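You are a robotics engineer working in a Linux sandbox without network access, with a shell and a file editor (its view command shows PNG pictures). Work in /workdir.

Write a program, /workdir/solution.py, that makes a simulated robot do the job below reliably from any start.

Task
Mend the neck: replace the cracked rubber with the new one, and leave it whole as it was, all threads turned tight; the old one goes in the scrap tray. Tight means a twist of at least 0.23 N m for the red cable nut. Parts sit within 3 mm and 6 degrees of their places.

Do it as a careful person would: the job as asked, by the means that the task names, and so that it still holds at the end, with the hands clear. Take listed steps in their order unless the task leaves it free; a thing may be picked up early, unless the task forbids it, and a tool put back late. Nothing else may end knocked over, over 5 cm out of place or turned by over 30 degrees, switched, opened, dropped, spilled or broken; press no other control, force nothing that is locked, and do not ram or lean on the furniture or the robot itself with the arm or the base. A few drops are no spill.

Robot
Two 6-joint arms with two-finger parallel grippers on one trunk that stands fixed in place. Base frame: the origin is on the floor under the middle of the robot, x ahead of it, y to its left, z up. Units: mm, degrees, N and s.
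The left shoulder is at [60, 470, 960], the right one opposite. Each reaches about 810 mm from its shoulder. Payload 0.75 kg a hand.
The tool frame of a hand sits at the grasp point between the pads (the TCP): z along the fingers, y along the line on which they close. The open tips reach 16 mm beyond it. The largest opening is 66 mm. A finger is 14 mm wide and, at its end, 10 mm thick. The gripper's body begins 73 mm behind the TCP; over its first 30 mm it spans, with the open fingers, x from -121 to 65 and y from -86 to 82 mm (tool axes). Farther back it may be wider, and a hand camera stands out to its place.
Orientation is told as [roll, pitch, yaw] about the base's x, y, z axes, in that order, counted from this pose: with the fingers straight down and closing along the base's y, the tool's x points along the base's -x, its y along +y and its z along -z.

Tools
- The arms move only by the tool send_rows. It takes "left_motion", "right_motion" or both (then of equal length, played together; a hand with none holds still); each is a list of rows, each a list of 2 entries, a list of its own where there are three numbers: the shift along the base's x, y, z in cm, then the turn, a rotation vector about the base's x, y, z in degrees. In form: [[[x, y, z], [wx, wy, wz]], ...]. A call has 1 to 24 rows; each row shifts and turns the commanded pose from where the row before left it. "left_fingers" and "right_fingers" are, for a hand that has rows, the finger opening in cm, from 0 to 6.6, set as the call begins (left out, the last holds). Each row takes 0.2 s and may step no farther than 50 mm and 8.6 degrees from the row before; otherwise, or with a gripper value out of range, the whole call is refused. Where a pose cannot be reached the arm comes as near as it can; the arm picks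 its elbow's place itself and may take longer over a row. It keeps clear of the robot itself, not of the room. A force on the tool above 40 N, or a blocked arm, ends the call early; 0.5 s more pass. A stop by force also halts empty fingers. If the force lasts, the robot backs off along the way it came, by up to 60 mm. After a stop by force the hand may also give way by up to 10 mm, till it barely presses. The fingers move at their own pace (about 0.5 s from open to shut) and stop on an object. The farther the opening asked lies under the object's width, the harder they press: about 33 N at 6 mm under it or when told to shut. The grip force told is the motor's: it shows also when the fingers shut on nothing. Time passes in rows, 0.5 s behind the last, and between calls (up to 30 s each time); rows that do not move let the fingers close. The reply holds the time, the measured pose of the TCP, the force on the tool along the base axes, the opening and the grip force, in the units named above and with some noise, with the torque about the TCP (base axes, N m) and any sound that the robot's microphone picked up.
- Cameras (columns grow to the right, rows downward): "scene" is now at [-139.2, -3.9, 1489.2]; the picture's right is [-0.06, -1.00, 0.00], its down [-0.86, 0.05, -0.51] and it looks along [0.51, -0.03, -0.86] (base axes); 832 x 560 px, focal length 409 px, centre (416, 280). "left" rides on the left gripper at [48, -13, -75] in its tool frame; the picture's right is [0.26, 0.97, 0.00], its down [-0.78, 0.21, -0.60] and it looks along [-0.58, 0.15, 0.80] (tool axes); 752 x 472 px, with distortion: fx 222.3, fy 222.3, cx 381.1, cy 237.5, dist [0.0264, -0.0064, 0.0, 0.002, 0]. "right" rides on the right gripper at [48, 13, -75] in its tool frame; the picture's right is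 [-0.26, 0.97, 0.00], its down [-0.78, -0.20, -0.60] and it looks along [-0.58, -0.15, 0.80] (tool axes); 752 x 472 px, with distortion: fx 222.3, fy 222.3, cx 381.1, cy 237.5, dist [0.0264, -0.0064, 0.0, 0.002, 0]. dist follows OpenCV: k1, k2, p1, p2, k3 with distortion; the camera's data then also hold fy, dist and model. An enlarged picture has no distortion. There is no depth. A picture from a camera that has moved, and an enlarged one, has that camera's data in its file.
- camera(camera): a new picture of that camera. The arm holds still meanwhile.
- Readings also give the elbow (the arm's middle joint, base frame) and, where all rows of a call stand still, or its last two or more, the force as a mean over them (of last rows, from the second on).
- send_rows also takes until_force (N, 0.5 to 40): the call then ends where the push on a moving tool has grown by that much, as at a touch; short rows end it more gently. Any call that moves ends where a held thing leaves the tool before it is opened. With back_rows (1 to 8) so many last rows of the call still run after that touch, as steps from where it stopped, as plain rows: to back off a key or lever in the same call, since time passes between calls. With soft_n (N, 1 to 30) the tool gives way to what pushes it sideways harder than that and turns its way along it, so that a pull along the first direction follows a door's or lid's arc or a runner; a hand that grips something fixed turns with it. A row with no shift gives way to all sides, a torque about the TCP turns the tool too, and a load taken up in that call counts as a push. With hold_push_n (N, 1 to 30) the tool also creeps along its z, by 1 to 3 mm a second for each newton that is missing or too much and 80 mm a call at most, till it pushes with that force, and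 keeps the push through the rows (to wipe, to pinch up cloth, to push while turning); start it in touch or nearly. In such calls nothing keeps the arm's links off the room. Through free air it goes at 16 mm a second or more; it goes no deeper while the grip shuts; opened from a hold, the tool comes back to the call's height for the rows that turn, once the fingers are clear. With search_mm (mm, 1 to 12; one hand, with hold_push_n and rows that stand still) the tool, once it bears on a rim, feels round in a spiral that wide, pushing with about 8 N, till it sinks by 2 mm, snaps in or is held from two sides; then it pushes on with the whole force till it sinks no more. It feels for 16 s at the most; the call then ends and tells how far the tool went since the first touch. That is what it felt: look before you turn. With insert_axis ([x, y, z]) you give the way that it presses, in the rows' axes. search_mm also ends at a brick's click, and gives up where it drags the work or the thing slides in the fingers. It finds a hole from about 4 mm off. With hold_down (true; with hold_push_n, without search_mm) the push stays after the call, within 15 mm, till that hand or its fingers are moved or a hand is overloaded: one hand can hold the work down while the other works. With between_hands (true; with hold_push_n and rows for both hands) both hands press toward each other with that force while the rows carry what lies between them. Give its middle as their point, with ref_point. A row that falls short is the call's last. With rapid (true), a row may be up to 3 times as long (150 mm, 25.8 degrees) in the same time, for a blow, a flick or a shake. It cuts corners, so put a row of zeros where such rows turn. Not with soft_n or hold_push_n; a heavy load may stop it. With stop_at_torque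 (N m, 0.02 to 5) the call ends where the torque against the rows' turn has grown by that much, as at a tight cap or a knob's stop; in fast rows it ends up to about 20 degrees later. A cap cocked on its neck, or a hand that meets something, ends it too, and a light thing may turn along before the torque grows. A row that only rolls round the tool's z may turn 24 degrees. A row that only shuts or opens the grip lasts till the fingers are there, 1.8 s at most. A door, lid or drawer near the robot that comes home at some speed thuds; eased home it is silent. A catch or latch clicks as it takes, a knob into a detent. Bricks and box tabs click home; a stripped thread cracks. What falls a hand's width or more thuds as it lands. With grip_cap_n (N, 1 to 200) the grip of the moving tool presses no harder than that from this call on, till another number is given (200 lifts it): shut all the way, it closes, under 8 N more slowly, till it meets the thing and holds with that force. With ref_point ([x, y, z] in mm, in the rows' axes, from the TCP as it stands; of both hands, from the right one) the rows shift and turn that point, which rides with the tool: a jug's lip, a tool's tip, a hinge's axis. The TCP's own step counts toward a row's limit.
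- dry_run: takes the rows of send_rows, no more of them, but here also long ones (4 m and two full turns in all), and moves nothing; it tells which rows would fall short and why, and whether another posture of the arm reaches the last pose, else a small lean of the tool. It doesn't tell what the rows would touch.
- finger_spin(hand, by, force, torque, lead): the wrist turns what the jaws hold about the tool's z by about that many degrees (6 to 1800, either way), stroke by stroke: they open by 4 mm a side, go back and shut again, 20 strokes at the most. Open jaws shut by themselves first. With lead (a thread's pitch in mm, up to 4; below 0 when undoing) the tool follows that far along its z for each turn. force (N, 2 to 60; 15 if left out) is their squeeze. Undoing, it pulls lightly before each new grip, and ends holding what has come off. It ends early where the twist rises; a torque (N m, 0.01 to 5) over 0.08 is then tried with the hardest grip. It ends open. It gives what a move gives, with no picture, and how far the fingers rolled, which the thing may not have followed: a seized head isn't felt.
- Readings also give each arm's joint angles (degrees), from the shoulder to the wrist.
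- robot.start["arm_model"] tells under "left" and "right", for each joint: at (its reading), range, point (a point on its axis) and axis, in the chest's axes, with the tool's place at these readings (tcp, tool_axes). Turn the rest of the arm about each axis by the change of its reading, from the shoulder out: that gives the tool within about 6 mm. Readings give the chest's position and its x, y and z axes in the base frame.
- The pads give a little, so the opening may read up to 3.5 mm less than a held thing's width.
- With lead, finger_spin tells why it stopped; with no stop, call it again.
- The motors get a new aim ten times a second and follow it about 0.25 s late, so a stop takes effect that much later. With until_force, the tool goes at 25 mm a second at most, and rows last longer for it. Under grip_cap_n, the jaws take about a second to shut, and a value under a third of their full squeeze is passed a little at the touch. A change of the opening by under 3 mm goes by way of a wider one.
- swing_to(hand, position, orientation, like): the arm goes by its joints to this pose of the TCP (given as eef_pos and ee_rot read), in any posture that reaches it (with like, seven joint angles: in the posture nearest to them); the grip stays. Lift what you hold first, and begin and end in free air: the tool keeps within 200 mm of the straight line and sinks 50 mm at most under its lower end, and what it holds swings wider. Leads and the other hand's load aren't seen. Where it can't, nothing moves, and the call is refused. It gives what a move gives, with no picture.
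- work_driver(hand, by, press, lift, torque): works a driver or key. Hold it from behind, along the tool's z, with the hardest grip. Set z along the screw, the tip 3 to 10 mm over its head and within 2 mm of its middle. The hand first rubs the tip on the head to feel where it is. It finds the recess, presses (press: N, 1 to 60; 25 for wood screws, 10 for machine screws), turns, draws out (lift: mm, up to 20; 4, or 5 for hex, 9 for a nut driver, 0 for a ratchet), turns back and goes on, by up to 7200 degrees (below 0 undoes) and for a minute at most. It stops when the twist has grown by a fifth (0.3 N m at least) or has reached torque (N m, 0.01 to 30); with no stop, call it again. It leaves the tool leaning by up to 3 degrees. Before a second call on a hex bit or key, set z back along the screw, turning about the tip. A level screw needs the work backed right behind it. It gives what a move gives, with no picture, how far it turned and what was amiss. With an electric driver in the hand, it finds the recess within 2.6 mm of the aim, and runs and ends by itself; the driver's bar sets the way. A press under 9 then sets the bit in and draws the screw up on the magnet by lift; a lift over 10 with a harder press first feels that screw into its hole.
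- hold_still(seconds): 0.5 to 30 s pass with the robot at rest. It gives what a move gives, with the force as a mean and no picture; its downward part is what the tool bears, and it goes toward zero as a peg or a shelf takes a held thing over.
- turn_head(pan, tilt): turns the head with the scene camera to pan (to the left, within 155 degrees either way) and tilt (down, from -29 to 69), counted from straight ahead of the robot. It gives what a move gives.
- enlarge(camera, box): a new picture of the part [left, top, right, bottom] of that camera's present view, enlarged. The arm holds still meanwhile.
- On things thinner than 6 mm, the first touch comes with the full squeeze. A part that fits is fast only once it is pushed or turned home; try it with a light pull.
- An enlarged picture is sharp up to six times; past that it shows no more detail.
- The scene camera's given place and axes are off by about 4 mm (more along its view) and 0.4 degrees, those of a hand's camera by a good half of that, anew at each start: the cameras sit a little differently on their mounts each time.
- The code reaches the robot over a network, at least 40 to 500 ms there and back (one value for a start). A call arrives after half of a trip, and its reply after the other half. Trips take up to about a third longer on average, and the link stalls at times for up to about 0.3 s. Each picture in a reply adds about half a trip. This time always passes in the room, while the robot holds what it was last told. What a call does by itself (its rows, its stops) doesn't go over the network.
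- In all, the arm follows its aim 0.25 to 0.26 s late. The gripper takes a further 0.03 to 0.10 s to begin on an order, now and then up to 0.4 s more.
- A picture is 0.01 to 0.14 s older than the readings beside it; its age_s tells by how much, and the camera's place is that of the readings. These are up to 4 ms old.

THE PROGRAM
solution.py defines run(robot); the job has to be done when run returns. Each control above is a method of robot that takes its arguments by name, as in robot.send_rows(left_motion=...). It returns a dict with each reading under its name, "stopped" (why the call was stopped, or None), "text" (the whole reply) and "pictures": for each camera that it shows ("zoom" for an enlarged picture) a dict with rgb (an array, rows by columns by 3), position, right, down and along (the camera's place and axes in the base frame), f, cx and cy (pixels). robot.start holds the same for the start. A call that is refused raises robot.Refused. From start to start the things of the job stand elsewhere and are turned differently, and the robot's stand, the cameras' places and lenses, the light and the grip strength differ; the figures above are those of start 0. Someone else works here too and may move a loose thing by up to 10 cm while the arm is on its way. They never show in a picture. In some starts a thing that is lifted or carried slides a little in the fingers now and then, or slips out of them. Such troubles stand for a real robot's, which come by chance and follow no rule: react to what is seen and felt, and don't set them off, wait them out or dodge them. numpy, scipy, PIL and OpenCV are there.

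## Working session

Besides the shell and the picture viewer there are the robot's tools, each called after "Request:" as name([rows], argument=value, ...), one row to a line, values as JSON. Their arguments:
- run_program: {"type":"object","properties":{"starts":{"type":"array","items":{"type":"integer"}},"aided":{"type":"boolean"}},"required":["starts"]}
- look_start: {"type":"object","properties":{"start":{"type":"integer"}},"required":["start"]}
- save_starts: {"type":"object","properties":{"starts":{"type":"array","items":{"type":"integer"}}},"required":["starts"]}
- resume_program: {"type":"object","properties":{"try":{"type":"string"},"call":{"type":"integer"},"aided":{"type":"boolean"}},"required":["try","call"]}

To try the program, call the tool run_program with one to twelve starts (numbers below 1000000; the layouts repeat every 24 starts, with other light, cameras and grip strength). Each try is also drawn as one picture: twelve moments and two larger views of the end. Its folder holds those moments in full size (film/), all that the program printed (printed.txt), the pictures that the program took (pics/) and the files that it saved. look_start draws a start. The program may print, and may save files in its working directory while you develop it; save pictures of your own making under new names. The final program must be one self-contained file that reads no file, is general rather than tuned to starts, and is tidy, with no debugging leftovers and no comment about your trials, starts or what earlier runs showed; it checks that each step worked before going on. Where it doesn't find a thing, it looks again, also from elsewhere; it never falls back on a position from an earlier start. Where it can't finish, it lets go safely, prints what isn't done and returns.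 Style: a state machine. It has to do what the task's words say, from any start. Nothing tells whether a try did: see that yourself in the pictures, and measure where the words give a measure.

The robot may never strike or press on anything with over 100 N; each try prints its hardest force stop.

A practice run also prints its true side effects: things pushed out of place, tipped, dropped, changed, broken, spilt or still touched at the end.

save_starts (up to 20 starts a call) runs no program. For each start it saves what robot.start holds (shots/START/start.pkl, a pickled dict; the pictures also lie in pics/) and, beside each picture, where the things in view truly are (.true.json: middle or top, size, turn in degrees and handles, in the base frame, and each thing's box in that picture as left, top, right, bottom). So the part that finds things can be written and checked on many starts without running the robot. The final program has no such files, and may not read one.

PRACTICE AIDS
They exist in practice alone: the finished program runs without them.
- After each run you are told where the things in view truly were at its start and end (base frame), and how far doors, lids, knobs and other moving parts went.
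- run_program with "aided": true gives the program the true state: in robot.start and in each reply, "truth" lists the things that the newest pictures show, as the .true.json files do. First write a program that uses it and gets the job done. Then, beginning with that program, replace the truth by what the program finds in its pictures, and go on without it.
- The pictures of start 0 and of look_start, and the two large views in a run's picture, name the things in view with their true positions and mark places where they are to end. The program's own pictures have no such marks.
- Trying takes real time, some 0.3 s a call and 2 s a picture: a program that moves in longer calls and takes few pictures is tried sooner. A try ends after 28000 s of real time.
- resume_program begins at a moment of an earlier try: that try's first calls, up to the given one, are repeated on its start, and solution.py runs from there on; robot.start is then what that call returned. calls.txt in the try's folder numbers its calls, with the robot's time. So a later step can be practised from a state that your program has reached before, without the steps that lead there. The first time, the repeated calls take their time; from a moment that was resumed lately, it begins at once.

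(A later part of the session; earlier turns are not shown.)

```bash
cd /workdir && cat src/p2.py
```

```text
# ---------------------------------------------------------------- seeing

TONE_AXES = unit(np.array([[1.0, 1, 1], [1, -1, 0], [1, 1, -2]])) * [[0.4], [1], [1]]


def tone(rgb):
    """Log brightness and two log hues: a step in these is the same in any light."""
    return np.log(np.asarray(rgb, np.float32) + 25) @ TONE_AXES.T.astype(np.float32)


TONES = {name: tone(colour[0]) for name, colour in COLOURS.items()}
HIDDEN = len(COLOURS)
ALIKE = dict(metal=('metal', 'white'), white=('metal', 'white'), plate=('plate', 'black'))


def balanced(image):
    """The image in the light in which the mat has its usual colour."""
    few = image[::4, ::4].reshape(-1, 3)
    green = few[(few[:, 1] > 1.1 * few[:, 0]) & (few[:, 1] > 1.02 * few[:, 2]) & (few[:, 1] > 50)]
    if len(green) < 0.02 * len(few):
        return image
    return image * (COLOURS['mat'][0] / np.median(green, 0)).astype(np.float32)


def colour_labels(image):
    tones = tone(image)
    return np.argmin([(((tones - TONES[name]) / np.float32([light, hue, hue])) ** 2).sum(2)
                      for name, (_, light, hue) in COLOURS.items()], 0).astype(np.uint8)


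class View:
    """A picture without distortion, with its camera's place."""

    def __init__(self, picture):
        self.eye = np.array(picture['position'], float)
        self.axes = Rotation.from_matrix([picture['right'], picture['down'], picture['along']]).as_matrix()
        self.focal = picture['f']
        self.centre = np.array([picture['cx'], picture['cy']]) - 0.5
        self.image = balanced(cv2.GaussianBlur(np.asarray(picture['rgb'], np.float32), (0, 0), 0.7))
        self.labels = np.pad(colour_labels(self.image)[5:-5, 5:-5], 5, constant_values=HIDDEN)

    def placed(self, eye, axes):
        view = copy.copy(self)
        view.eye, view.axes = eye, axes
        return view

    def pixel(self, points):
        local = (np.asarray(points, float) - self.eye) @ self.axes.T
        return self.centre + self.focal * local[..., :2] / np.maximum(local[..., 2:], 1.0)

    def ray(self, pixels):
        slope = (np.asarray(pixels, float) - self.centre) / self.focal
        return unit(np.concatenate([slope, np.ones_like(slope[..., :1])], -1) @ self.axes)

    def at_height(self, pixels, height):
        ray = self.ray(pixels)
        return self.eye + ray * (height - self.eye[2]) / ray[..., 2:]

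    def colours(self, pixels):
        grid = pixels.astype(np.float32).reshape(len(pixels), -1, 2)
        found = cv2.remap(self.image, grid, None, cv2.INTER_LINEAR, borderMode=cv2.BORDER_REPLICATE)
        return found.reshape(*pixels.shape[:-1], 3)

    def label(self, pixels):
        index = np.clip(np.rint(pixels), 0, np.array(self.labels.shape[::-1]) - 1).astype(int)
        return self.labels[index[..., 1], index[..., 0]]

    def share(self, points, colour):
        """Which share of the points along the last but one axis shows that colour, of those in sight."""
        labels = self.label(self.pixel(points))
        wanted = [list(COLOURS).index(name) for name in ALIKE.get(colour, (colour,))]
        return np.isin(labels, wanted).sum(-1) / np.maximum((labels != HIDDEN).sum(-1), 0.5 * labels.shape[-1])

    def in_sight(self, points):
        return (self.label(self.pixel(points)) != HIDDEN).mean(-1)

    def without(self, corners, margin=5):
        """The view with the outline of a convex body left out."""
        view = copy.copy(self)
        view.labels = self.labels.copy()
        hull = cv2.convexHull(np.rint(self.pixel(corners)).astype(np.int32))
        cv2.fillConvexPoly(view.labels, hull, HIDDEN)
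        cv2.polylines(view.labels, [hull], True, HIDDEN, 2 * margin)
        return view

    def without_solids(self, solids, margin=3):
        view = self
        for solid in solids:
            view = view.without(silhouette(self.eye, solid, 24)[0], margin)
        return view


def segment(a, b, outward, count):
    """Points on a straight edge, with its direction and the way out of the body."""
    share = (np.arange(count)[:, None] + 0.5) / count
    return a + share * (b - a), np.tile(unit(b - a), (count, 1)), np.tile(outward, (count, 1))


def silhouette(eye, solid, count=72):
    """Points on a cylinder's outline as seen from eye, with directions as in segment."""
    offset = eye - solid.base
    toward = unit(offset - (offset @ solid.axis) * solid.axis + 1e-9)
    across = np.cross(solid.axis, toward)
    distance = offset @ toward
    angle = (np.arange(count)[:, None] + 0.5) * 2 * np.pi / count
    outward = np.cos(angle) * toward + np.sin(angle) * across
    far = distance * np.cos(angle) <= solid.radius
    pieces = [(solid.base + solid.radius * outward + far * solid.height * solid.axis,
               np.cross(solid.axis, outward), outward)]
    if distance > 1.1 * solid.radius:
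        graze = np.arccos(solid.radius / distance)
        for side in (1, -1):
            out = np.cos(graze) * toward + side * np.sin(graze) * across
            foot = solid.base + solid.radius * out
            pieces.append(segment(foot, foot + solid.height * solid.axis, out, max(2, int(solid.height / 2.5))))
    return [np.vstack(column) for column in zip(*pieces)]


def ray_depth(eye, rays, solid):
    """How far each ray goes till it meets the cylinder."""
    offset = eye - solid.base
    level, climb = offset @ solid.axis, rays @ solid.axis + 1e-12
    offset, flat = offset - level * solid.axis, rays - climb[:, None] * solid.axis
    a, b = (flat * flat).sum(1) + 1e-12, flat @ offset
    spread = b * b - a * (offset @ offset - solid.radius ** 2)
    root = np.sqrt(np.maximum(spread, 0))
    caps = np.sort([-level / climb, (solid.height - level) / climb], 0)
    enter, leave = np.maximum((-b - root) / a, caps[0]), np.minimum((-b + root) / a, caps[1])
    return np.where((spread > 0) & (leave > enter) & (enter > 0), enter, np.inf)


Edges = namedtuple('Edges', 'points pixels normals steps')


def edges_of(view, groups, solids=(), fixture=None):
    """The visible points of some outlines, and the step in tone that each should show."""
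    points, along, outward = (np.vstack([group[k] for group in groups]) for k in range(3))
    inside = np.concatenate([[group[3]] * len(group[0]) for group in groups])
    pixels = view.pixel(points)
    tangent = unit(view.pixel(points + 0.1 * along) - pixels + 1e-12)
    normals = tangent[:, ::-1] * [-1, 1]
    normals *= np.sign(((view.pixel(points + 0.1 * outward) - pixels) * normals).sum(1))[:, None]
    distance = np.linalg.norm(points - view.eye, axis=1)
    names = np.array([solid.colour for solid in solids] + ['plate', 'mat'])
    keep, beyond = view.label(pixels) != HIDDEN, []
    for offset in (1.0, 3.5):
        rays = view.ray(pixels + offset * normals)
        plate = np.full(len(rays), np.inf)
        if fixture:
            reach = (TABLE + 10 - view.eye[2]) / rays[:, 2]
            plate = np.where(fixture.on_plate(view.eye + reach[:, None] * rays) & (reach > 0), reach, plate)
        depths = np.array([ray_depth(view.eye, rays, s) for s in solids] + [plate, np.full(len(rays), 1e4)])
        keep &= depths.min(0) > distance - 3
        beyond.append(names[depths.argmin(0)])
    keep &= (beyond[0] == beyond[1]) & (beyond[0] != inside)
    steps = np.array([TONES[b] - TONES[a] for a, b in zip(inside[keep], beyond[0][keep])]).reshape(-1, 3)
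    return Edges(points[keep], pixels[keep], normals[keep], steps)


def find_edges(view, edges, reach):
    """Seek each expected edge along its normal; gives the pixels found and how well they match."""
    pace = 0.5 if reach < 8 else 1.0
    half = int(2 / pace)
    offsets = pace * np.arange(-int(reach / pace) - half - 2, int(reach / pace) + half + 3)
    lines = edges.pixels[:, None] + offsets[:, None] * edges.normals[:, None]
    sideways = (edges.normals[:, ::-1] * [-1.5, 1.5])[:, None]
    profile = sum(view.colours(lines + k * sideways) for k in (-1, 0, 1)) / 3
    tones = tone(profile)
    step = tones[:, 2 * half:] - tones[:, :-2 * half]
    size = (step * unit(edges.steps)[:, None]).sum(2)
    alike = np.clip(size / (np.linalg.norm(step, axis=2) + 1e-6), 0, 1) ** 2
    alike *= np.clip(2 * size / np.linalg.norm(edges.steps, axis=1)[:, None], 0, 1)
    slope = np.linalg.norm(profile[:, 2:] - profile[:, :-2], axis=2)[:, half - 1:-half + 1] / (2 * pace)
    before, here, after = slope[:, :-2], slope[:, 1:-1], slope[:, 2:]
    match = ((here >= after) & (here > before)) * alike[:, 1:-1] * np.minimum(here / 5, 1)
    offsets = offsets[half + 1:-half - 1]
    best = np.arange(len(match)), (match * np.exp(-0.72 * (offsets / reach) ** 2)).argmax(1)
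    bend = np.minimum(before[best] - 2 * here[best] + after[best], -1e-6)
    shift = offsets[best[1]] + pace * np.clip(0.5 * (before[best] - after[best]) / bend, -1, 1)
    return edges.pixels + shift[:, None] * edges.normals, np.where(match[best] > 0.2, match[best], 0)


def register(view, outline, pivot, spread, reaches):
    """Move the camera about pivot till the outline lies on the picture's edges.

    spread tells how far it may be off, in mm and degrees along and about the axes.
    Gives the view as moved and the share of the outline that is confirmed.
    """
    prior = np.diag(np.r_[spread[:3], np.radians(spread[3:])] ** -2.0)
    change, moved, share = np.zeros(6), view, 0.0
    for reach in reaches:
        edges = outline(moved)
        if len(edges.points) < 15:
            return moved, 0.0
        found, match = find_edges(moved, edges, reach)
        scale = max(reach / 3, 0.7)
        for _ in range(3):
            miss = ((moved.pixel(edges.points) - found) * edges.normals).sum(1)
            local = (edges.points - moved.eye) @ moved.axes.T
            slant = -(edges.normals * local[:, :2]).sum(1) / local[:, 2]
            pull = np.c_[edges.normals, slant] * moved.focal / local[:, 2:] @ moved.axes
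            jacobian = -np.c_[pull, np.cross(edges.points - pivot - change[:3], pull)]
            weight = match / (1 + (miss / scale) ** 2) ** 2 / scale ** 2
            change -= np.linalg.solve(jacobian.T @ (jacobian * weight[:, None]) + prior,
                                      jacobian.T @ (weight * miss) + prior @ change)
            swing = turn(change[3:])
            moved = view.placed(pivot + change[:3] + swing @ (view.eye - pivot), view.axes @ swing.T)
        share = float(np.mean((match > 0) & (np.abs(miss) < 1.2)))
    return moved, share


def fixture_outline(fixture):
    solids = fixture.solids()

    def outline(view):
        groups = [(*silhouette(view.eye, s), s.colour) for s in solids if s.radius > ROD_RADIUS]
        return edges_of(view, groups + fixture.plate_edges(view.eye), solids, fixture)
    return outline


def fit_part(view, part, base, spread, reaches, fixture):
    """Where an upright part truly is that should be at base, and the share of its outline that is confirmed."""
    solids = solids_of(part, base)
    scene = solids + fixture.solids()

    def outline(moved):
        return edges_of(moved, [(*silhouette(moved.eye, s), s.colour) for s in solids], scene, fixture)
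    moved, share = register(view, outline, base + part.height / 2 * UP, spread, reaches)
    return view.eye + view.axes.T @ moved.axes @ (base - moved.eye), share


def arcs(*spans):
    """Points and directions on arcs round z, each given by radius, height, first and last angle, and count."""
    r, z, angle = np.vstack([[(r, z, a) for a in np.radians(np.linspace(*span))] for r, z, *span in spans]).T
    outward = np.c_[np.cos(angle), np.sin(angle), 0 * angle]
    return r[:, None] * outward + z[:, None] * UP, np.cross(UP, outward)


def rims(part, collar_up=False, mouth_points=16):
    """The round edges that show from above and from +x, about the middle of the part's widest piece."""
    radius, half = part.radius, part.height - middle_height(part)
    top, mouth = (half + NUT_COLLAR - 0.5, COLLAR_MOUTH) if collar_up else (half, part.mouth)
    spans = [(radius, part.chamfer - half, -65, 65, 26), (radius, half - 0.8, -75, 75, 16),
             (radius - 0.8, half, -75, 75, 16), (radius, half - part.chamfer, 80, 280, 40),
             (mouth, top, 0, 340, mouth_points), (BORE, top - mouth + BORE, 80, 280, mouth_points - 2)]
    return arcs(*spans, *[(COLLAR_RADIUS, top, 0, 345, 24)] * collar_up)


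def edge_strength(view, blur):
    """A function that rates closed lines by the contrast across them, whatever the colours."""
    image = cv2.GaussianBlur(100 * np.log(view.image + 25), (0, 0), blur)
    dx, dy = (cv2.Sobel(image, cv2.CV_32F, k, 1 - k, ksize=1) * max(blur, 1) / 2 for k in (1, 0))
    tensor = np.dstack([(dx * dx).mean(2), (dx * dy).mean(2), (dy * dy).mean(2)])

    def strength(points, along):
        pixels = view.pixel(points)
        u, v = np.moveaxis(unit(view.pixel(points + 0.1 * along) - pixels), -1, 0)
        xx, xy, yy = np.moveaxis(cv2.remap(tensor, pixels.astype(np.float32), None, cv2.INTER_LINEAR), -1, 0)
        across = np.maximum(xx * v * v - 2 * xy * u * v + yy * u * u, 0)
        return np.log1p(np.sqrt(across) * (across / (xx + yy + 0.1)) ** 2).mean(1)
    return strength


def combinations(*values):
    return np.stack(np.meshgrid(*values), -1).reshape(-1, len(values)).astype(float)


def climb(rate, start, steps, paces=(1, 1, 1, 0.5, 0.5, 0.5, 0.25, 0.25, 0.12)):
    """The best numbers near start, sought in ever shorter steps, and their rating."""
    star = combinations(*[[-1, 0, 1]] * len(start)) * steps
    for pace in paces:
        tries = start + pace * star
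        ratings = rate(tries)
        start = tries[ratings.argmax()]
    return start, ratings.max()


def facing_frames(axes, toward):
    """For each axis three rows: the way toward the camera across it, the way to the side, and itself."""
    side = unit(np.cross(axes, toward) + 1e-9)
    return np.stack([np.cross(side, axes), side, axes], 1)


def fit_held(view, part, middle, frame):
    """Middle, axis and edge strength of a part that may have slid and tipped between the pads.

    The z of frame is where its axis should be, and the y is the line on which the fingers close.
    """
    toward = unit((view.eye - middle) @ frame * [1, 0, 1])
    slides = np.array([np.cross([0, 1, 0], toward), toward, [0, 1, 0]]) @ frame.T
    points, along = rims(part)

    def placed(changes):
        axes = turn(np.radians(changes[:, [4, 3, 3]] * [1, 1, 0]))[:, :, 2] @ frame.T
        return middle + changes[:, :3] @ slides, axes

    def rate(changes):
        middles, axes = placed(changes)
        frames = facing_frames(axes, view.eye - middles)
        doubt = 0.002 * ((changes / [3, 2, 0.4, 8, 1]) ** 2).sum(1)
        return strength(middles[:, None] + points @ frames, along @ frames) - doubt

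    tries = combinations(np.arange(-10, 10.1, 0.5), np.arange(-8, 9, 2), [0], np.arange(-36, 37, 3), [0])
    strength = edge_strength(view, 1.6)
    start = tries[rate(tries).argmax()]
    strength = edge_strength(view, 0.5)
    change, rating = climb(rate, start, [0.3, 1, 0.3, 1.5, 0.8])
    (middle,), (axis,) = placed(change[None])
    return middle, axis, rating


def fit_loose(view, part, middle, floor, collar_up):
    """Middle, axis and rating of a part that lies near middle in any way, with that end toward the camera."""
    radius, half = part.radius, part.height - middle_height(part)
    toward = unit(view.eye - middle)
    slides = facing_frames(toward[None], view.axes[0])[0]
    points, along = rims(part, collar_up, 40 if part is NUT else 16)
    for side in (1, -1):
        wall = segment(np.array([0, side * radius, -half]), np.array([0, side * radius, half]), UP, 6)
        points, along = np.r_[points, wall[0]], np.r_[along, wall[1]]
    inside, outside = (arcs((radius + by, half + by, 90, 270, 14), (radius + by, -half - by, -90, 90, 14))[0]
                       for by in (-1.8, 2.2))
    if part is NUT:
        inside = np.r_[inside, ring([COLLAR_RADIUS - 2], (half + NUT_COLLAR - 1.5) * (1 if collar_up else -1))]

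    def placed(changes):
        return middle + changes[:, :3] @ slides, turn(np.radians(changes[:, 3:]) @ slides[:2]) @ toward

    def rate(changes):
        middles, axes = placed(changes)
        frames = facing_frames(axes, view.eye - middles)
        within, without = (view.share(middles[:, None] + p @ frames, part.colour) for p in (inside, outside))
        rise = axes[:, 2] * (-1 if collar_up else 1)
        aloft = middles[:, 2] - depth_below(part, rise) - floor
        doubt = (np.minimum(aloft, 0) / 20) ** 2 + (np.maximum(aloft, 0) / 60) ** 2
        doubt += 0.25 * np.minimum(np.abs(np.sin(2 * np.arccos(np.clip(rise, -1, 1)))) / 0.5, 1) ** 2
        doubt += np.maximum(np.linalg.norm(changes[:, 3:], axis=1) - 92, 0)
        return strength(middles[:, None] + points @ frames, along @ frames) + within - without - doubt

    near = np.arange(-3, 4) * radius / 8
    tries = combinations(near, near, [0, 20], *[np.arange(-90, 91, 15)] * 2)
    tries = tries[np.linalg.norm(tries[:, 3:], axis=1) < 95]
    strength = edge_strength(view, 3.0)
    ratings, starts = rate(tries), []
    for _ in range(5):
        start = tries[ratings.argmax()]
        ratings[np.linalg.norm(tries[:, 3:] - start[3:], axis=1) < 40] = -np.inf
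        starts.append(climb(rate, start, [1, 1, 5, 5, 5], (1, 1, 1, 1, 0.5))[0])
    strength = edge_strength(view, 0.8)
    change, rating = max((climb(rate, start, [0.5, 0.5, 2, 3, 3]) for start in starts), key=lambda found: found[1])
    (middle,), (axis,) = placed(change[None])
    return (middle, -axis, rating + 0.1) if collar_up else (middle, axis, rating)


def ring(radii, height, count=12):
    angle = 2 * np.pi * np.arange(count) / count
    return np.vstack([np.c_[r * np.cos(angle + r), r * np.sin(angle + r), np.full(count, height)] for r in radii])


def grid(centre, half, pace):
    """Places on the floor plan round a centre, shaped to be added to a list of points."""
    steps = pace * np.arange(-int(half / pace), int(half / pace) + 1)
    x, y = np.meshgrid(centre[0] + steps, centre[1] + steps)
    return np.c_[x.ravel(), y.ravel(), np.zeros(x.size)][:, None]


def best_place(score, places):
    """The middle of the best scoring places, and their score."""
    best = score.argmax()
    near = (score >= score[best] - 0.03) & (np.linalg.norm(places[:, 0] - places[best], axis=1) < 15)
    return places[near, 0].mean(0), float(score[best])


def spot_neck(view, centre, half):
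    """The whole neck, known by its red nut on the blue plate over the dark base."""
    places = grid(centre, half, 4)
    score = view.share(places + ring((8, 11), seat(10) - 0.5), 'red')
    score *= np.minimum(2 * view.share(places + ring((19, 24), seat(8)), 'blue'), 1)
    score *= 0.5 + np.minimum(view.share(places + ring((42, 52), 752), 'plate'), 0.5)
    return best_place(score, places)


def plate_yaw(view, origin):
    """How the base plate is turned, from its dark corners and its white label."""
    corners = np.array([[x, y, 752] for x in (-55, 55) for y in (-55, -38, 38, 55)], float)
    label = np.array([[x, y, 752] for x in (-53, -45) for y in np.linspace(-30, 30, 9)], float)
    yaws = np.arange(-180, 180, 3)
    turned = np.array([about_z(yaw).T for yaw in yaws])
    score = view.share(origin + corners @ turned, 'plate') + view.share(origin + label @ turned, 'white')
    best = np.exp(1j * np.radians(yaws[score >= score.max() - 0.06]))
    return np.degrees(np.angle(best.mean()))


def spot_part(view, part, places, floor=TABLE):
    """How much each place looks like that part lying flat with something else round it."""
    top = floor + part.height
    inner = view.share(places + ring(np.linspace(7.5, part.radius - 2.5, 3), top), part.colour)
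    score = np.zeros(len(places))
    likely = inner > 0.4
    if likely.any():
        away = unit((places[likely] - view.eye) * [1, 1, 0])
        rim = ring([part.radius + 5], 0, 24)
        around = places[likely] + rim + np.where((away * rim).sum(2) > 0, top, floor)[..., None] * UP
        other = 1 - view.share(around, part.colour)
        ground = view.share(around, 'mat') + view.share(around, 'yellow')
        score[likely] = inner[likely] * other * (0.5 + 0.5 * ground)
    return score


def spot_tray(view, centre, half):
    """Middle, turn and score of the yellow tray."""
    places = grid(centre, half, 10)
    places = places[view.share(places + ring((10, 25, 40), 755), 'yellow') > 0.5]
    if not len(places):
        return None, 0.0, 0.0
    places = grid(np.median(places[:, 0], 0), 45, 3)
    side = np.linspace(-0.8, 0.8, 7)
    frame = np.array([[a, b] for s in (-1, 1) for k in side for a, b in ((s, k), (k, s))])
    inner = np.c_[frame * (TRAY_HALF - 3), np.full(len(frame), 764)]
    outer = np.c_[frame * (TRAY_HALF + 5), np.full(len(frame), 764)]
    found = []
    for yaw in range(0, 180, 6):
        inside, outside = (places + points @ about_z(yaw).T for points in (inner, outer))
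        near = ((outside - places) * (view.eye - places)).sum(2, where=[True, True, False]) > 0
        outside[near, 2] = TABLE
        found.append((*best_place(view.share(inside, 'yellow') * (1 - view.share(outside, 'yellow')), places), yaw))
    middle, score, yaw = max(found, key=lambda entry: entry[1])
    return middle, yaw, score
```

```bash
cd /workdir && cat src/p3.py
```

```text
# ---------------------------------------------------------------- the arms

TIP = 15.4
FULL_OPENING = 66.0
SPARE_REACH = 6.0
STRAIGHT_DOWN = np.diag([-1.0, 1.0, -1.0])
JOINTS = [0, 1, 3, 4, 5, 6]
STILL = [[0, 0, 0], [0, 0, 0]]

Pose = namedtuple('Pose', 'point axes')


class Setback(Exception):
    """A step did not work out."""


def between(a, b, share):
    return Pose(a.point + share * (b.point - a.point), turn(share * turn_vector(b.axes @ a.axes.T)) @ a.axes)


def gap(a, b):
    """The shift and the turn, in mm and degrees, that lead from pose a to pose b."""
    return b.point - a.point, np.degrees(turn_vector(b.axes @ a.axes.T))


def finger_corners(opening, side, z):
    """A finger's section at z in the tool frame: pad front, pad back, outer back, outer front."""
    back, inner = TIP - z, opening / 2
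    outer = inner + 1.66 + 0.447 * back
    x0, x1 = -1.7 - 0.111 * back, 8.4 + 0.197 * back
    return np.array([[x0, side * inner, z], [x1, side * inner, z], [x1, side * outer, z], [x0, side * outer, z]])


def fit_fingers(view, opening):
    """A view in the tool frame, moved till the fingers' outline fits, and the share of it that is confirmed."""
    groups = []
    for side in (1, -1):
        tip, root = finger_corners(opening, side, TIP), finger_corners(opening, side, -4.0)
        groups += [(*segment(tip[0], tip[1], np.array([0, -side, 1.0]), 14), 'black'),
                   (*segment(tip[2], root[2], np.array([1.0, side, 1]), 20), 'black')]
    edges = edges_of(view, groups)
    shifts = combinations(*[np.arange(-7, 7.1, 0.7)] * 3)
    pixels = view.pixel(edges.points - shifts[:, None])
    inner, outer = (view.colours(pixels + by * edges.normals).max(2) < 85 for by in (-4, 4))
    shift = shifts[((inner & ~outer).mean(1) - 0.002 * (shifts ** 2).sum(1)).argmax()]
    return register(view.placed(view.eye + shift, view.axes), lambda v: edges_of(v, groups), view.eye + shift,
                    [2.5, 2.5, 2.5, 0.3, 0.3, 0.3], (10, 7, 5, 3, 2))


class Chain:
    """The kinematics of one arm."""

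    def __init__(self, model, chest, chest_axes):
        self.zero = np.radians(model['at'])[JOINTS]
        self.limits = np.radians(model['range'])[JOINTS]
        self.points = chest + np.array(model['point'])[JOINTS] @ chest_axes
        self.axes = unit(np.array(model['axis'])[JOINTS] @ chest_axes)
        tool = Rotation.from_matrix((np.array(model['tool_axes']) @ chest_axes).T).as_matrix()
        self.tool = Pose(chest + np.array(model['tcp']) @ chest_axes, tool)
        self.shoulder, elbow, wrist = self.points[[1, 2, 4]]
        self.upper, self.lower = np.linalg.norm(elbow - self.shoulder), np.linalg.norm(wrist - elbow)
        self.hand = np.linalg.norm(self.tool.point - wrist)

    def forward(self, angles):
        swing, shift, points, axes = np.eye(3), np.zeros(3), [], []
        for point, axis, joint in zip(self.points, self.axes, turn(self.axes * (angles - self.zero)[:, None])):
            points.append(swing @ point + shift)
            axes.append(swing @ axis)
            shift, swing = shift + swing @ (point - joint @ point), swing @ joint
        tip = swing @ self.tool.point + shift
        return Pose(tip, swing @ self.tool.axes), np.c_[np.cross(axes, tip - np.array(points)), axes].T

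    def inverse(self, pose, angles):
        for _ in range(25):
            now, jacobian = self.forward(angles)
            step = np.linalg.solve(jacobian, np.r_[pose.point - now.point, turn_vector(pose.axes @ now.axes.T)])
            angles = angles + step * 0.3 / max(np.abs(step).max(), 0.3)
            if np.abs(step).max() < 1e-4:
                break
        return angles

    def wrist(self, pose):
        return pose.point - self.hand * pose.axes[:, 2]

    def spare_reach(self, pose):
        return self.upper + self.lower - np.linalg.norm(self.wrist(pose) - self.shoulder)

    def wrist_bend(self, pose):
        """How far the hand points down from the forearm's line; near 0 the wrist cannot steer."""
        reach = self.wrist(pose) - self.shoulder
        distance, away = np.linalg.norm(reach), unit(reach * [1, 1, 0])
        inner = np.arccos(min((self.lower ** 2 + distance ** 2 - self.upper ** 2) / (2 * self.lower * distance), 1))
        hand = np.arctan2(-pose.axes[2, 2], pose.axes[:, 2] @ away)
        return np.degrees(hand - inner + np.arcsin(reach[2] / distance))


class Arm:
    """One arm. Poses given to it and taken from it are true ones, as its camera has found them.

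    Its joints sag and stick, so every aim leads the joint by an amount that is learnt on the way.
    """

    def __init__(self, robot, side):
        start = robot.start
        self.robot, self.side = robot, side
        self.chain = Chain(start['arm_model'][side], np.array(start['chest position']), np.array(start['chest axes']))
        self.shift, self.swing = np.zeros(3), np.eye(3)
        self.lead = np.radians([0, -0.9, -0.45, 0.05, -0.15, 0, 0.15, 0.8, 0.35, 0.1, 0.2, 0.18])
        self.doubt = np.diag(np.radians([0.1, 0.3, 0.3, 0.1, 0.2, 0.1, 0.05, 0.15, 0.1, 0.05, 0.07, 0.07]) ** 2)
        self.sense(start)
        self.aim = None
        camera = View(start['pictures'][side])
        self.listed_mount = Pose((camera.eye - self.read.point) @ self.read.axes, camera.axes @ self.read.axes)
        self.mount = self.listed_mount

    def sense(self, reply):
        def reading(name):
            return np.array(reply[f'{self.side}_{name}'], float)
        axes = Rotation.from_euler('xyz', reading('ee_rot'), degrees=True).as_matrix() @ STRAIGHT_DOWN
        self.read = Pose(reading('eef_pos'), axes)
        self.opening, self.torque = float(reading('opening')), reading('ft_torque')
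        angles = np.radians(reading('joint angles'))[JOINTS]
        pose, jacobian = self.chain.forward(angles)
        weight = np.r_[[1 / 0.1] * 3, [1 / np.radians(0.05)] * 3]
        miss = np.r_[self.read.point - pose.point, turn_vector(axes @ pose.axes.T)] * weight
        system = np.r_[jacobian * weight[:, None], np.eye(6) / np.radians(0.04)]
        self.angles = angles + np.linalg.lstsq(system, np.r_[miss, np.zeros(6)], rcond=None)[0]

    @property
    def pose(self):
        return Pose(self.read.point + self.shift, self.swing @ self.read.axes)

    def as_read(self, pose):
        return Pose(pose.point - self.shift, self.swing.T @ pose.axes)

    def spare_reach(self, pose):
        return self.chain.spare_reach(self.as_read(pose))

    def reaches(self, pose):
        """Whether the arm can work at that pose and a little above it."""
        above = Pose(pose.point + 25 * UP, pose.axes)
        return self.spare_reach(above) > 2 * SPARE_REACH and self.chain.wrist_bend(pose) > 15

    def eased(self, pose):
        """The pose with as much more lean as the arm needs to reach it."""
        hinge = np.cross(unit((pose.point - self.chain.shoulder) * [1, 1, 0]), UP)
        for _ in range(20):
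            lack = SPARE_REACH - self.spare_reach(pose)
            if lack < 0.1:
                return pose
            pose = Pose(pose.point, turn(hinge * lack / self.chain.hand) @ pose.axes)
        raise Setback('the place is out of reach')

    def facing(self, point, lean, yaw=0.0):
        """Tool axes that lean away from the shoulder, with the pads upright."""
        away = point - self.chain.shoulder
        return about_z(np.degrees(np.arctan2(away[1], away[0])) + yaw) @ turn([0, -np.radians(lean), 0]) @ STRAIGHT_DOWN

    def anchor(self):
        """Make the robot's commanded pose known, where the arm stands."""
        angles = self.angles + self.lead[:6]
        self.aim = self.chain.forward(angles)[0]
        euler = Rotation.from_matrix(self.aim.axes @ STRAIGHT_DOWN).as_euler('xyz', degrees=True)
        self.sense(self.robot.swing_to(hand=self.side, position=self.aim.point.tolist(), orientation=euler.tolist(),
                                       like=np.insert(np.degrees(angles), 2, 0).tolist()))

    def send(self, aims, rapid=False, **options):
        """Run the commanded pose through aims."""
        limit = 2.9 if rapid else 0.97
        poses = [self.aim]
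        for aim in aims:
            shift, twist = gap(poses[-1], aim)
            count = int(max(np.linalg.norm(shift) / 50, np.linalg.norm(twist) / 8.6) / limit) + 1
            poses += [between(poses[-1], aim, (k + 1) / count) for k in range(count)]
        for first in range(0, len(poses) - 1, 24):
            batch = poses[first:first + 25]
            rows = [[(shift / 10).tolist(), twist.tolist()] for shift, twist in map(gap, batch, batch[1:])]
            reply = self.robot.send_rows(**{f'{self.side}_motion': rows}, rapid=rapid, **options)
            self.sense(reply)
            self.aim = batch[-1]
            if reply['stopped']:
                self.aim = None
                raise Setback(reply['stopped'])

    def follow(self, path, free=True, **options):
        """Take the tool through a list of poses. Only a free move tells about sag and friction."""
        if self.aim is None:
            self.anchor()
        start = angles = turned_at = self.angles
        least = np.radians([0.03, 0.04, 0.05, 0.08, 0.08, 0.1])
        signs, aims = np.zeros(6), []
        for pose in path:
            angles = self.chain.inverse(self.as_read(self.eased(pose)), angles)
            moves = np.abs(angles - turned_at) > least
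            signs = np.where(moves, np.sign(angles - turned_at), signs)
            turned_at = np.where(moves, angles, turned_at)
            aims.append(angles + self.lead[:6] + signs * self.lead[6:])
        poses = [self.chain.forward(aim)[0] for aim in aims + [angles + self.lead[:6]]]
        self.send(poses[:-1] + [poses[-2]] * 2 + poses[-1:], **options)
        travel = np.degrees(np.abs(self.angles - start)[:5].max())
        self.doubt += np.diag(np.radians([0.01, 0.03, 0.03, 0.01, 0.02, 0.01] + [0.005] * 6) ** 2) * (1 + travel)
        if free and signs.any():
            self.learn(aims[-1] - self.angles, signs)

    def learn(self, lag, signs):
        """Kalman update of each joint's sag and dead band from how far it fell short."""
        moved = signs != 0
        model = np.c_[np.eye(6), np.diag(signs)][moved]
        scatter = np.linalg.inv(self.chain.forward(self.angles)[1])[moved] * np.r_[[0.7] * 3, [np.radians(0.05)] * 3]
        noise = scatter @ scatter.T + np.eye(moved.sum()) * np.radians(0.06) ** 2
        gain = self.doubt @ model.T @ np.linalg.inv(model @ self.doubt @ model.T + noise)
        self.lead += gain @ np.clip(lag[moved] - model @ self.lead, -0.03, 0.03)
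        self.doubt -= gain @ model @ self.doubt

    def move(self, goal, speed=130.0, free=True, **options):
        """Go straight to a pose, easing in and out."""
        start = self.pose
        shift, twist = gap(start, goal)
        rows = int(max(np.linalg.norm(shift) / (0.2 * speed), np.linalg.norm(twist) / 5.5) * 1.3) + 1
        shares = np.linspace(0, 1, rows + 1)[1:]
        shares = shares - 0.3 * np.sin(2 * np.pi * shares) / np.pi
        self.follow([between(start, goal, share) for share in shares], free, **options)

    def settle(self, goal, within, speed):
        """Go to a pose and correct till the tool is that near to it; twice as much is let pass in height."""
        for _ in range(4):
            self.move(goal, speed)
            if np.linalg.norm((goal.point - self.pose.point) * [1, 1, 0.5]) < within:
                break

    def wriggle(self, goal, radius):
        """Go slowly to a pose while the wrist makes small circles, so that a hole's chamfer finds its peg."""
        start, rows, path = self.pose, 20, []
        for row in range(1, rows + 1):
            pose, size = between(start, goal, row / rows), radius * min(row, rows - row, 2) / 2
            swing = turn(size / self.chain.hand * np.array([np.cos(row), np.sin(row), 0]))
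            wrist = self.chain.wrist(pose)
            path.append(Pose(wrist + swing @ (pose.point - wrist), swing @ pose.axes))
        self.follow(path, free=False)

    def roll(self, degrees, pace, twist):
        """Turn the last joint alone, anticlockwise from above. Tells whether that twist has stopped it."""
        aim, angles = self.aim, np.linspace(0, degrees, int(abs(degrees) / pace) + 2)[1:]
        try:
            self.send([Pose(aim.point, aim.axes @ about_z(-angle)) for angle in angles], rapid=True, stop_at_torque=twist)
        except Setback as stop:
            note('roll stop', stop)
            if 'torque' not in str(stop):
                raise
            return True
        return False

    def fingers(self, opening):
        self.sense(self.robot.send_rows(**{f'{self.side}_motion': [STILL], f'{self.side}_fingers': opening / 10}))

    def picture(self, box):
        """An enlarged picture of the hand's camera, with the pose that the motors read at that moment."""
        view = View(self.robot.enlarge(camera=self.side, box=box)['pictures']['zoom'])
        axes = view.axes.T @ self.listed_mount.axes
        self.read = Pose(view.eye - axes @ self.listed_mount.point, axes)
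        return view

    def look(self, box=(140, 0, 620, 300)):
        """A view from the hand in the true frame, with the fingers left out."""
        view = self.picture(list(box)).placed(*self.mount)
        for side in (1, -1):
            view = view.without(np.r_[finger_corners(self.opening, side, TIP), finger_corners(self.opening, side, -45)])
        pose = self.pose
        return view.placed(pose.point + pose.axes @ view.eye, view.axes @ pose.axes.T)

    def calibrate(self):
        """Find how the camera sits on the hand, from the outline of the open fingers."""
        moved, share = fit_fingers(self.picture([250, 100, 510, 263]).placed(*self.listed_mount), self.opening)
        if share > 0.5:
            self.mount = Pose(moved.eye, moved.axes)
        return share > 0.5

    def adopt(self, view):
        """Take the camera's place in a view that was fitted to the fixture as the truth."""
        axes = view.axes.T @ self.mount.axes
        self.swing = axes @ self.read.axes.T
        self.shift = view.eye - axes @ self.mount.point - self.read.point
```

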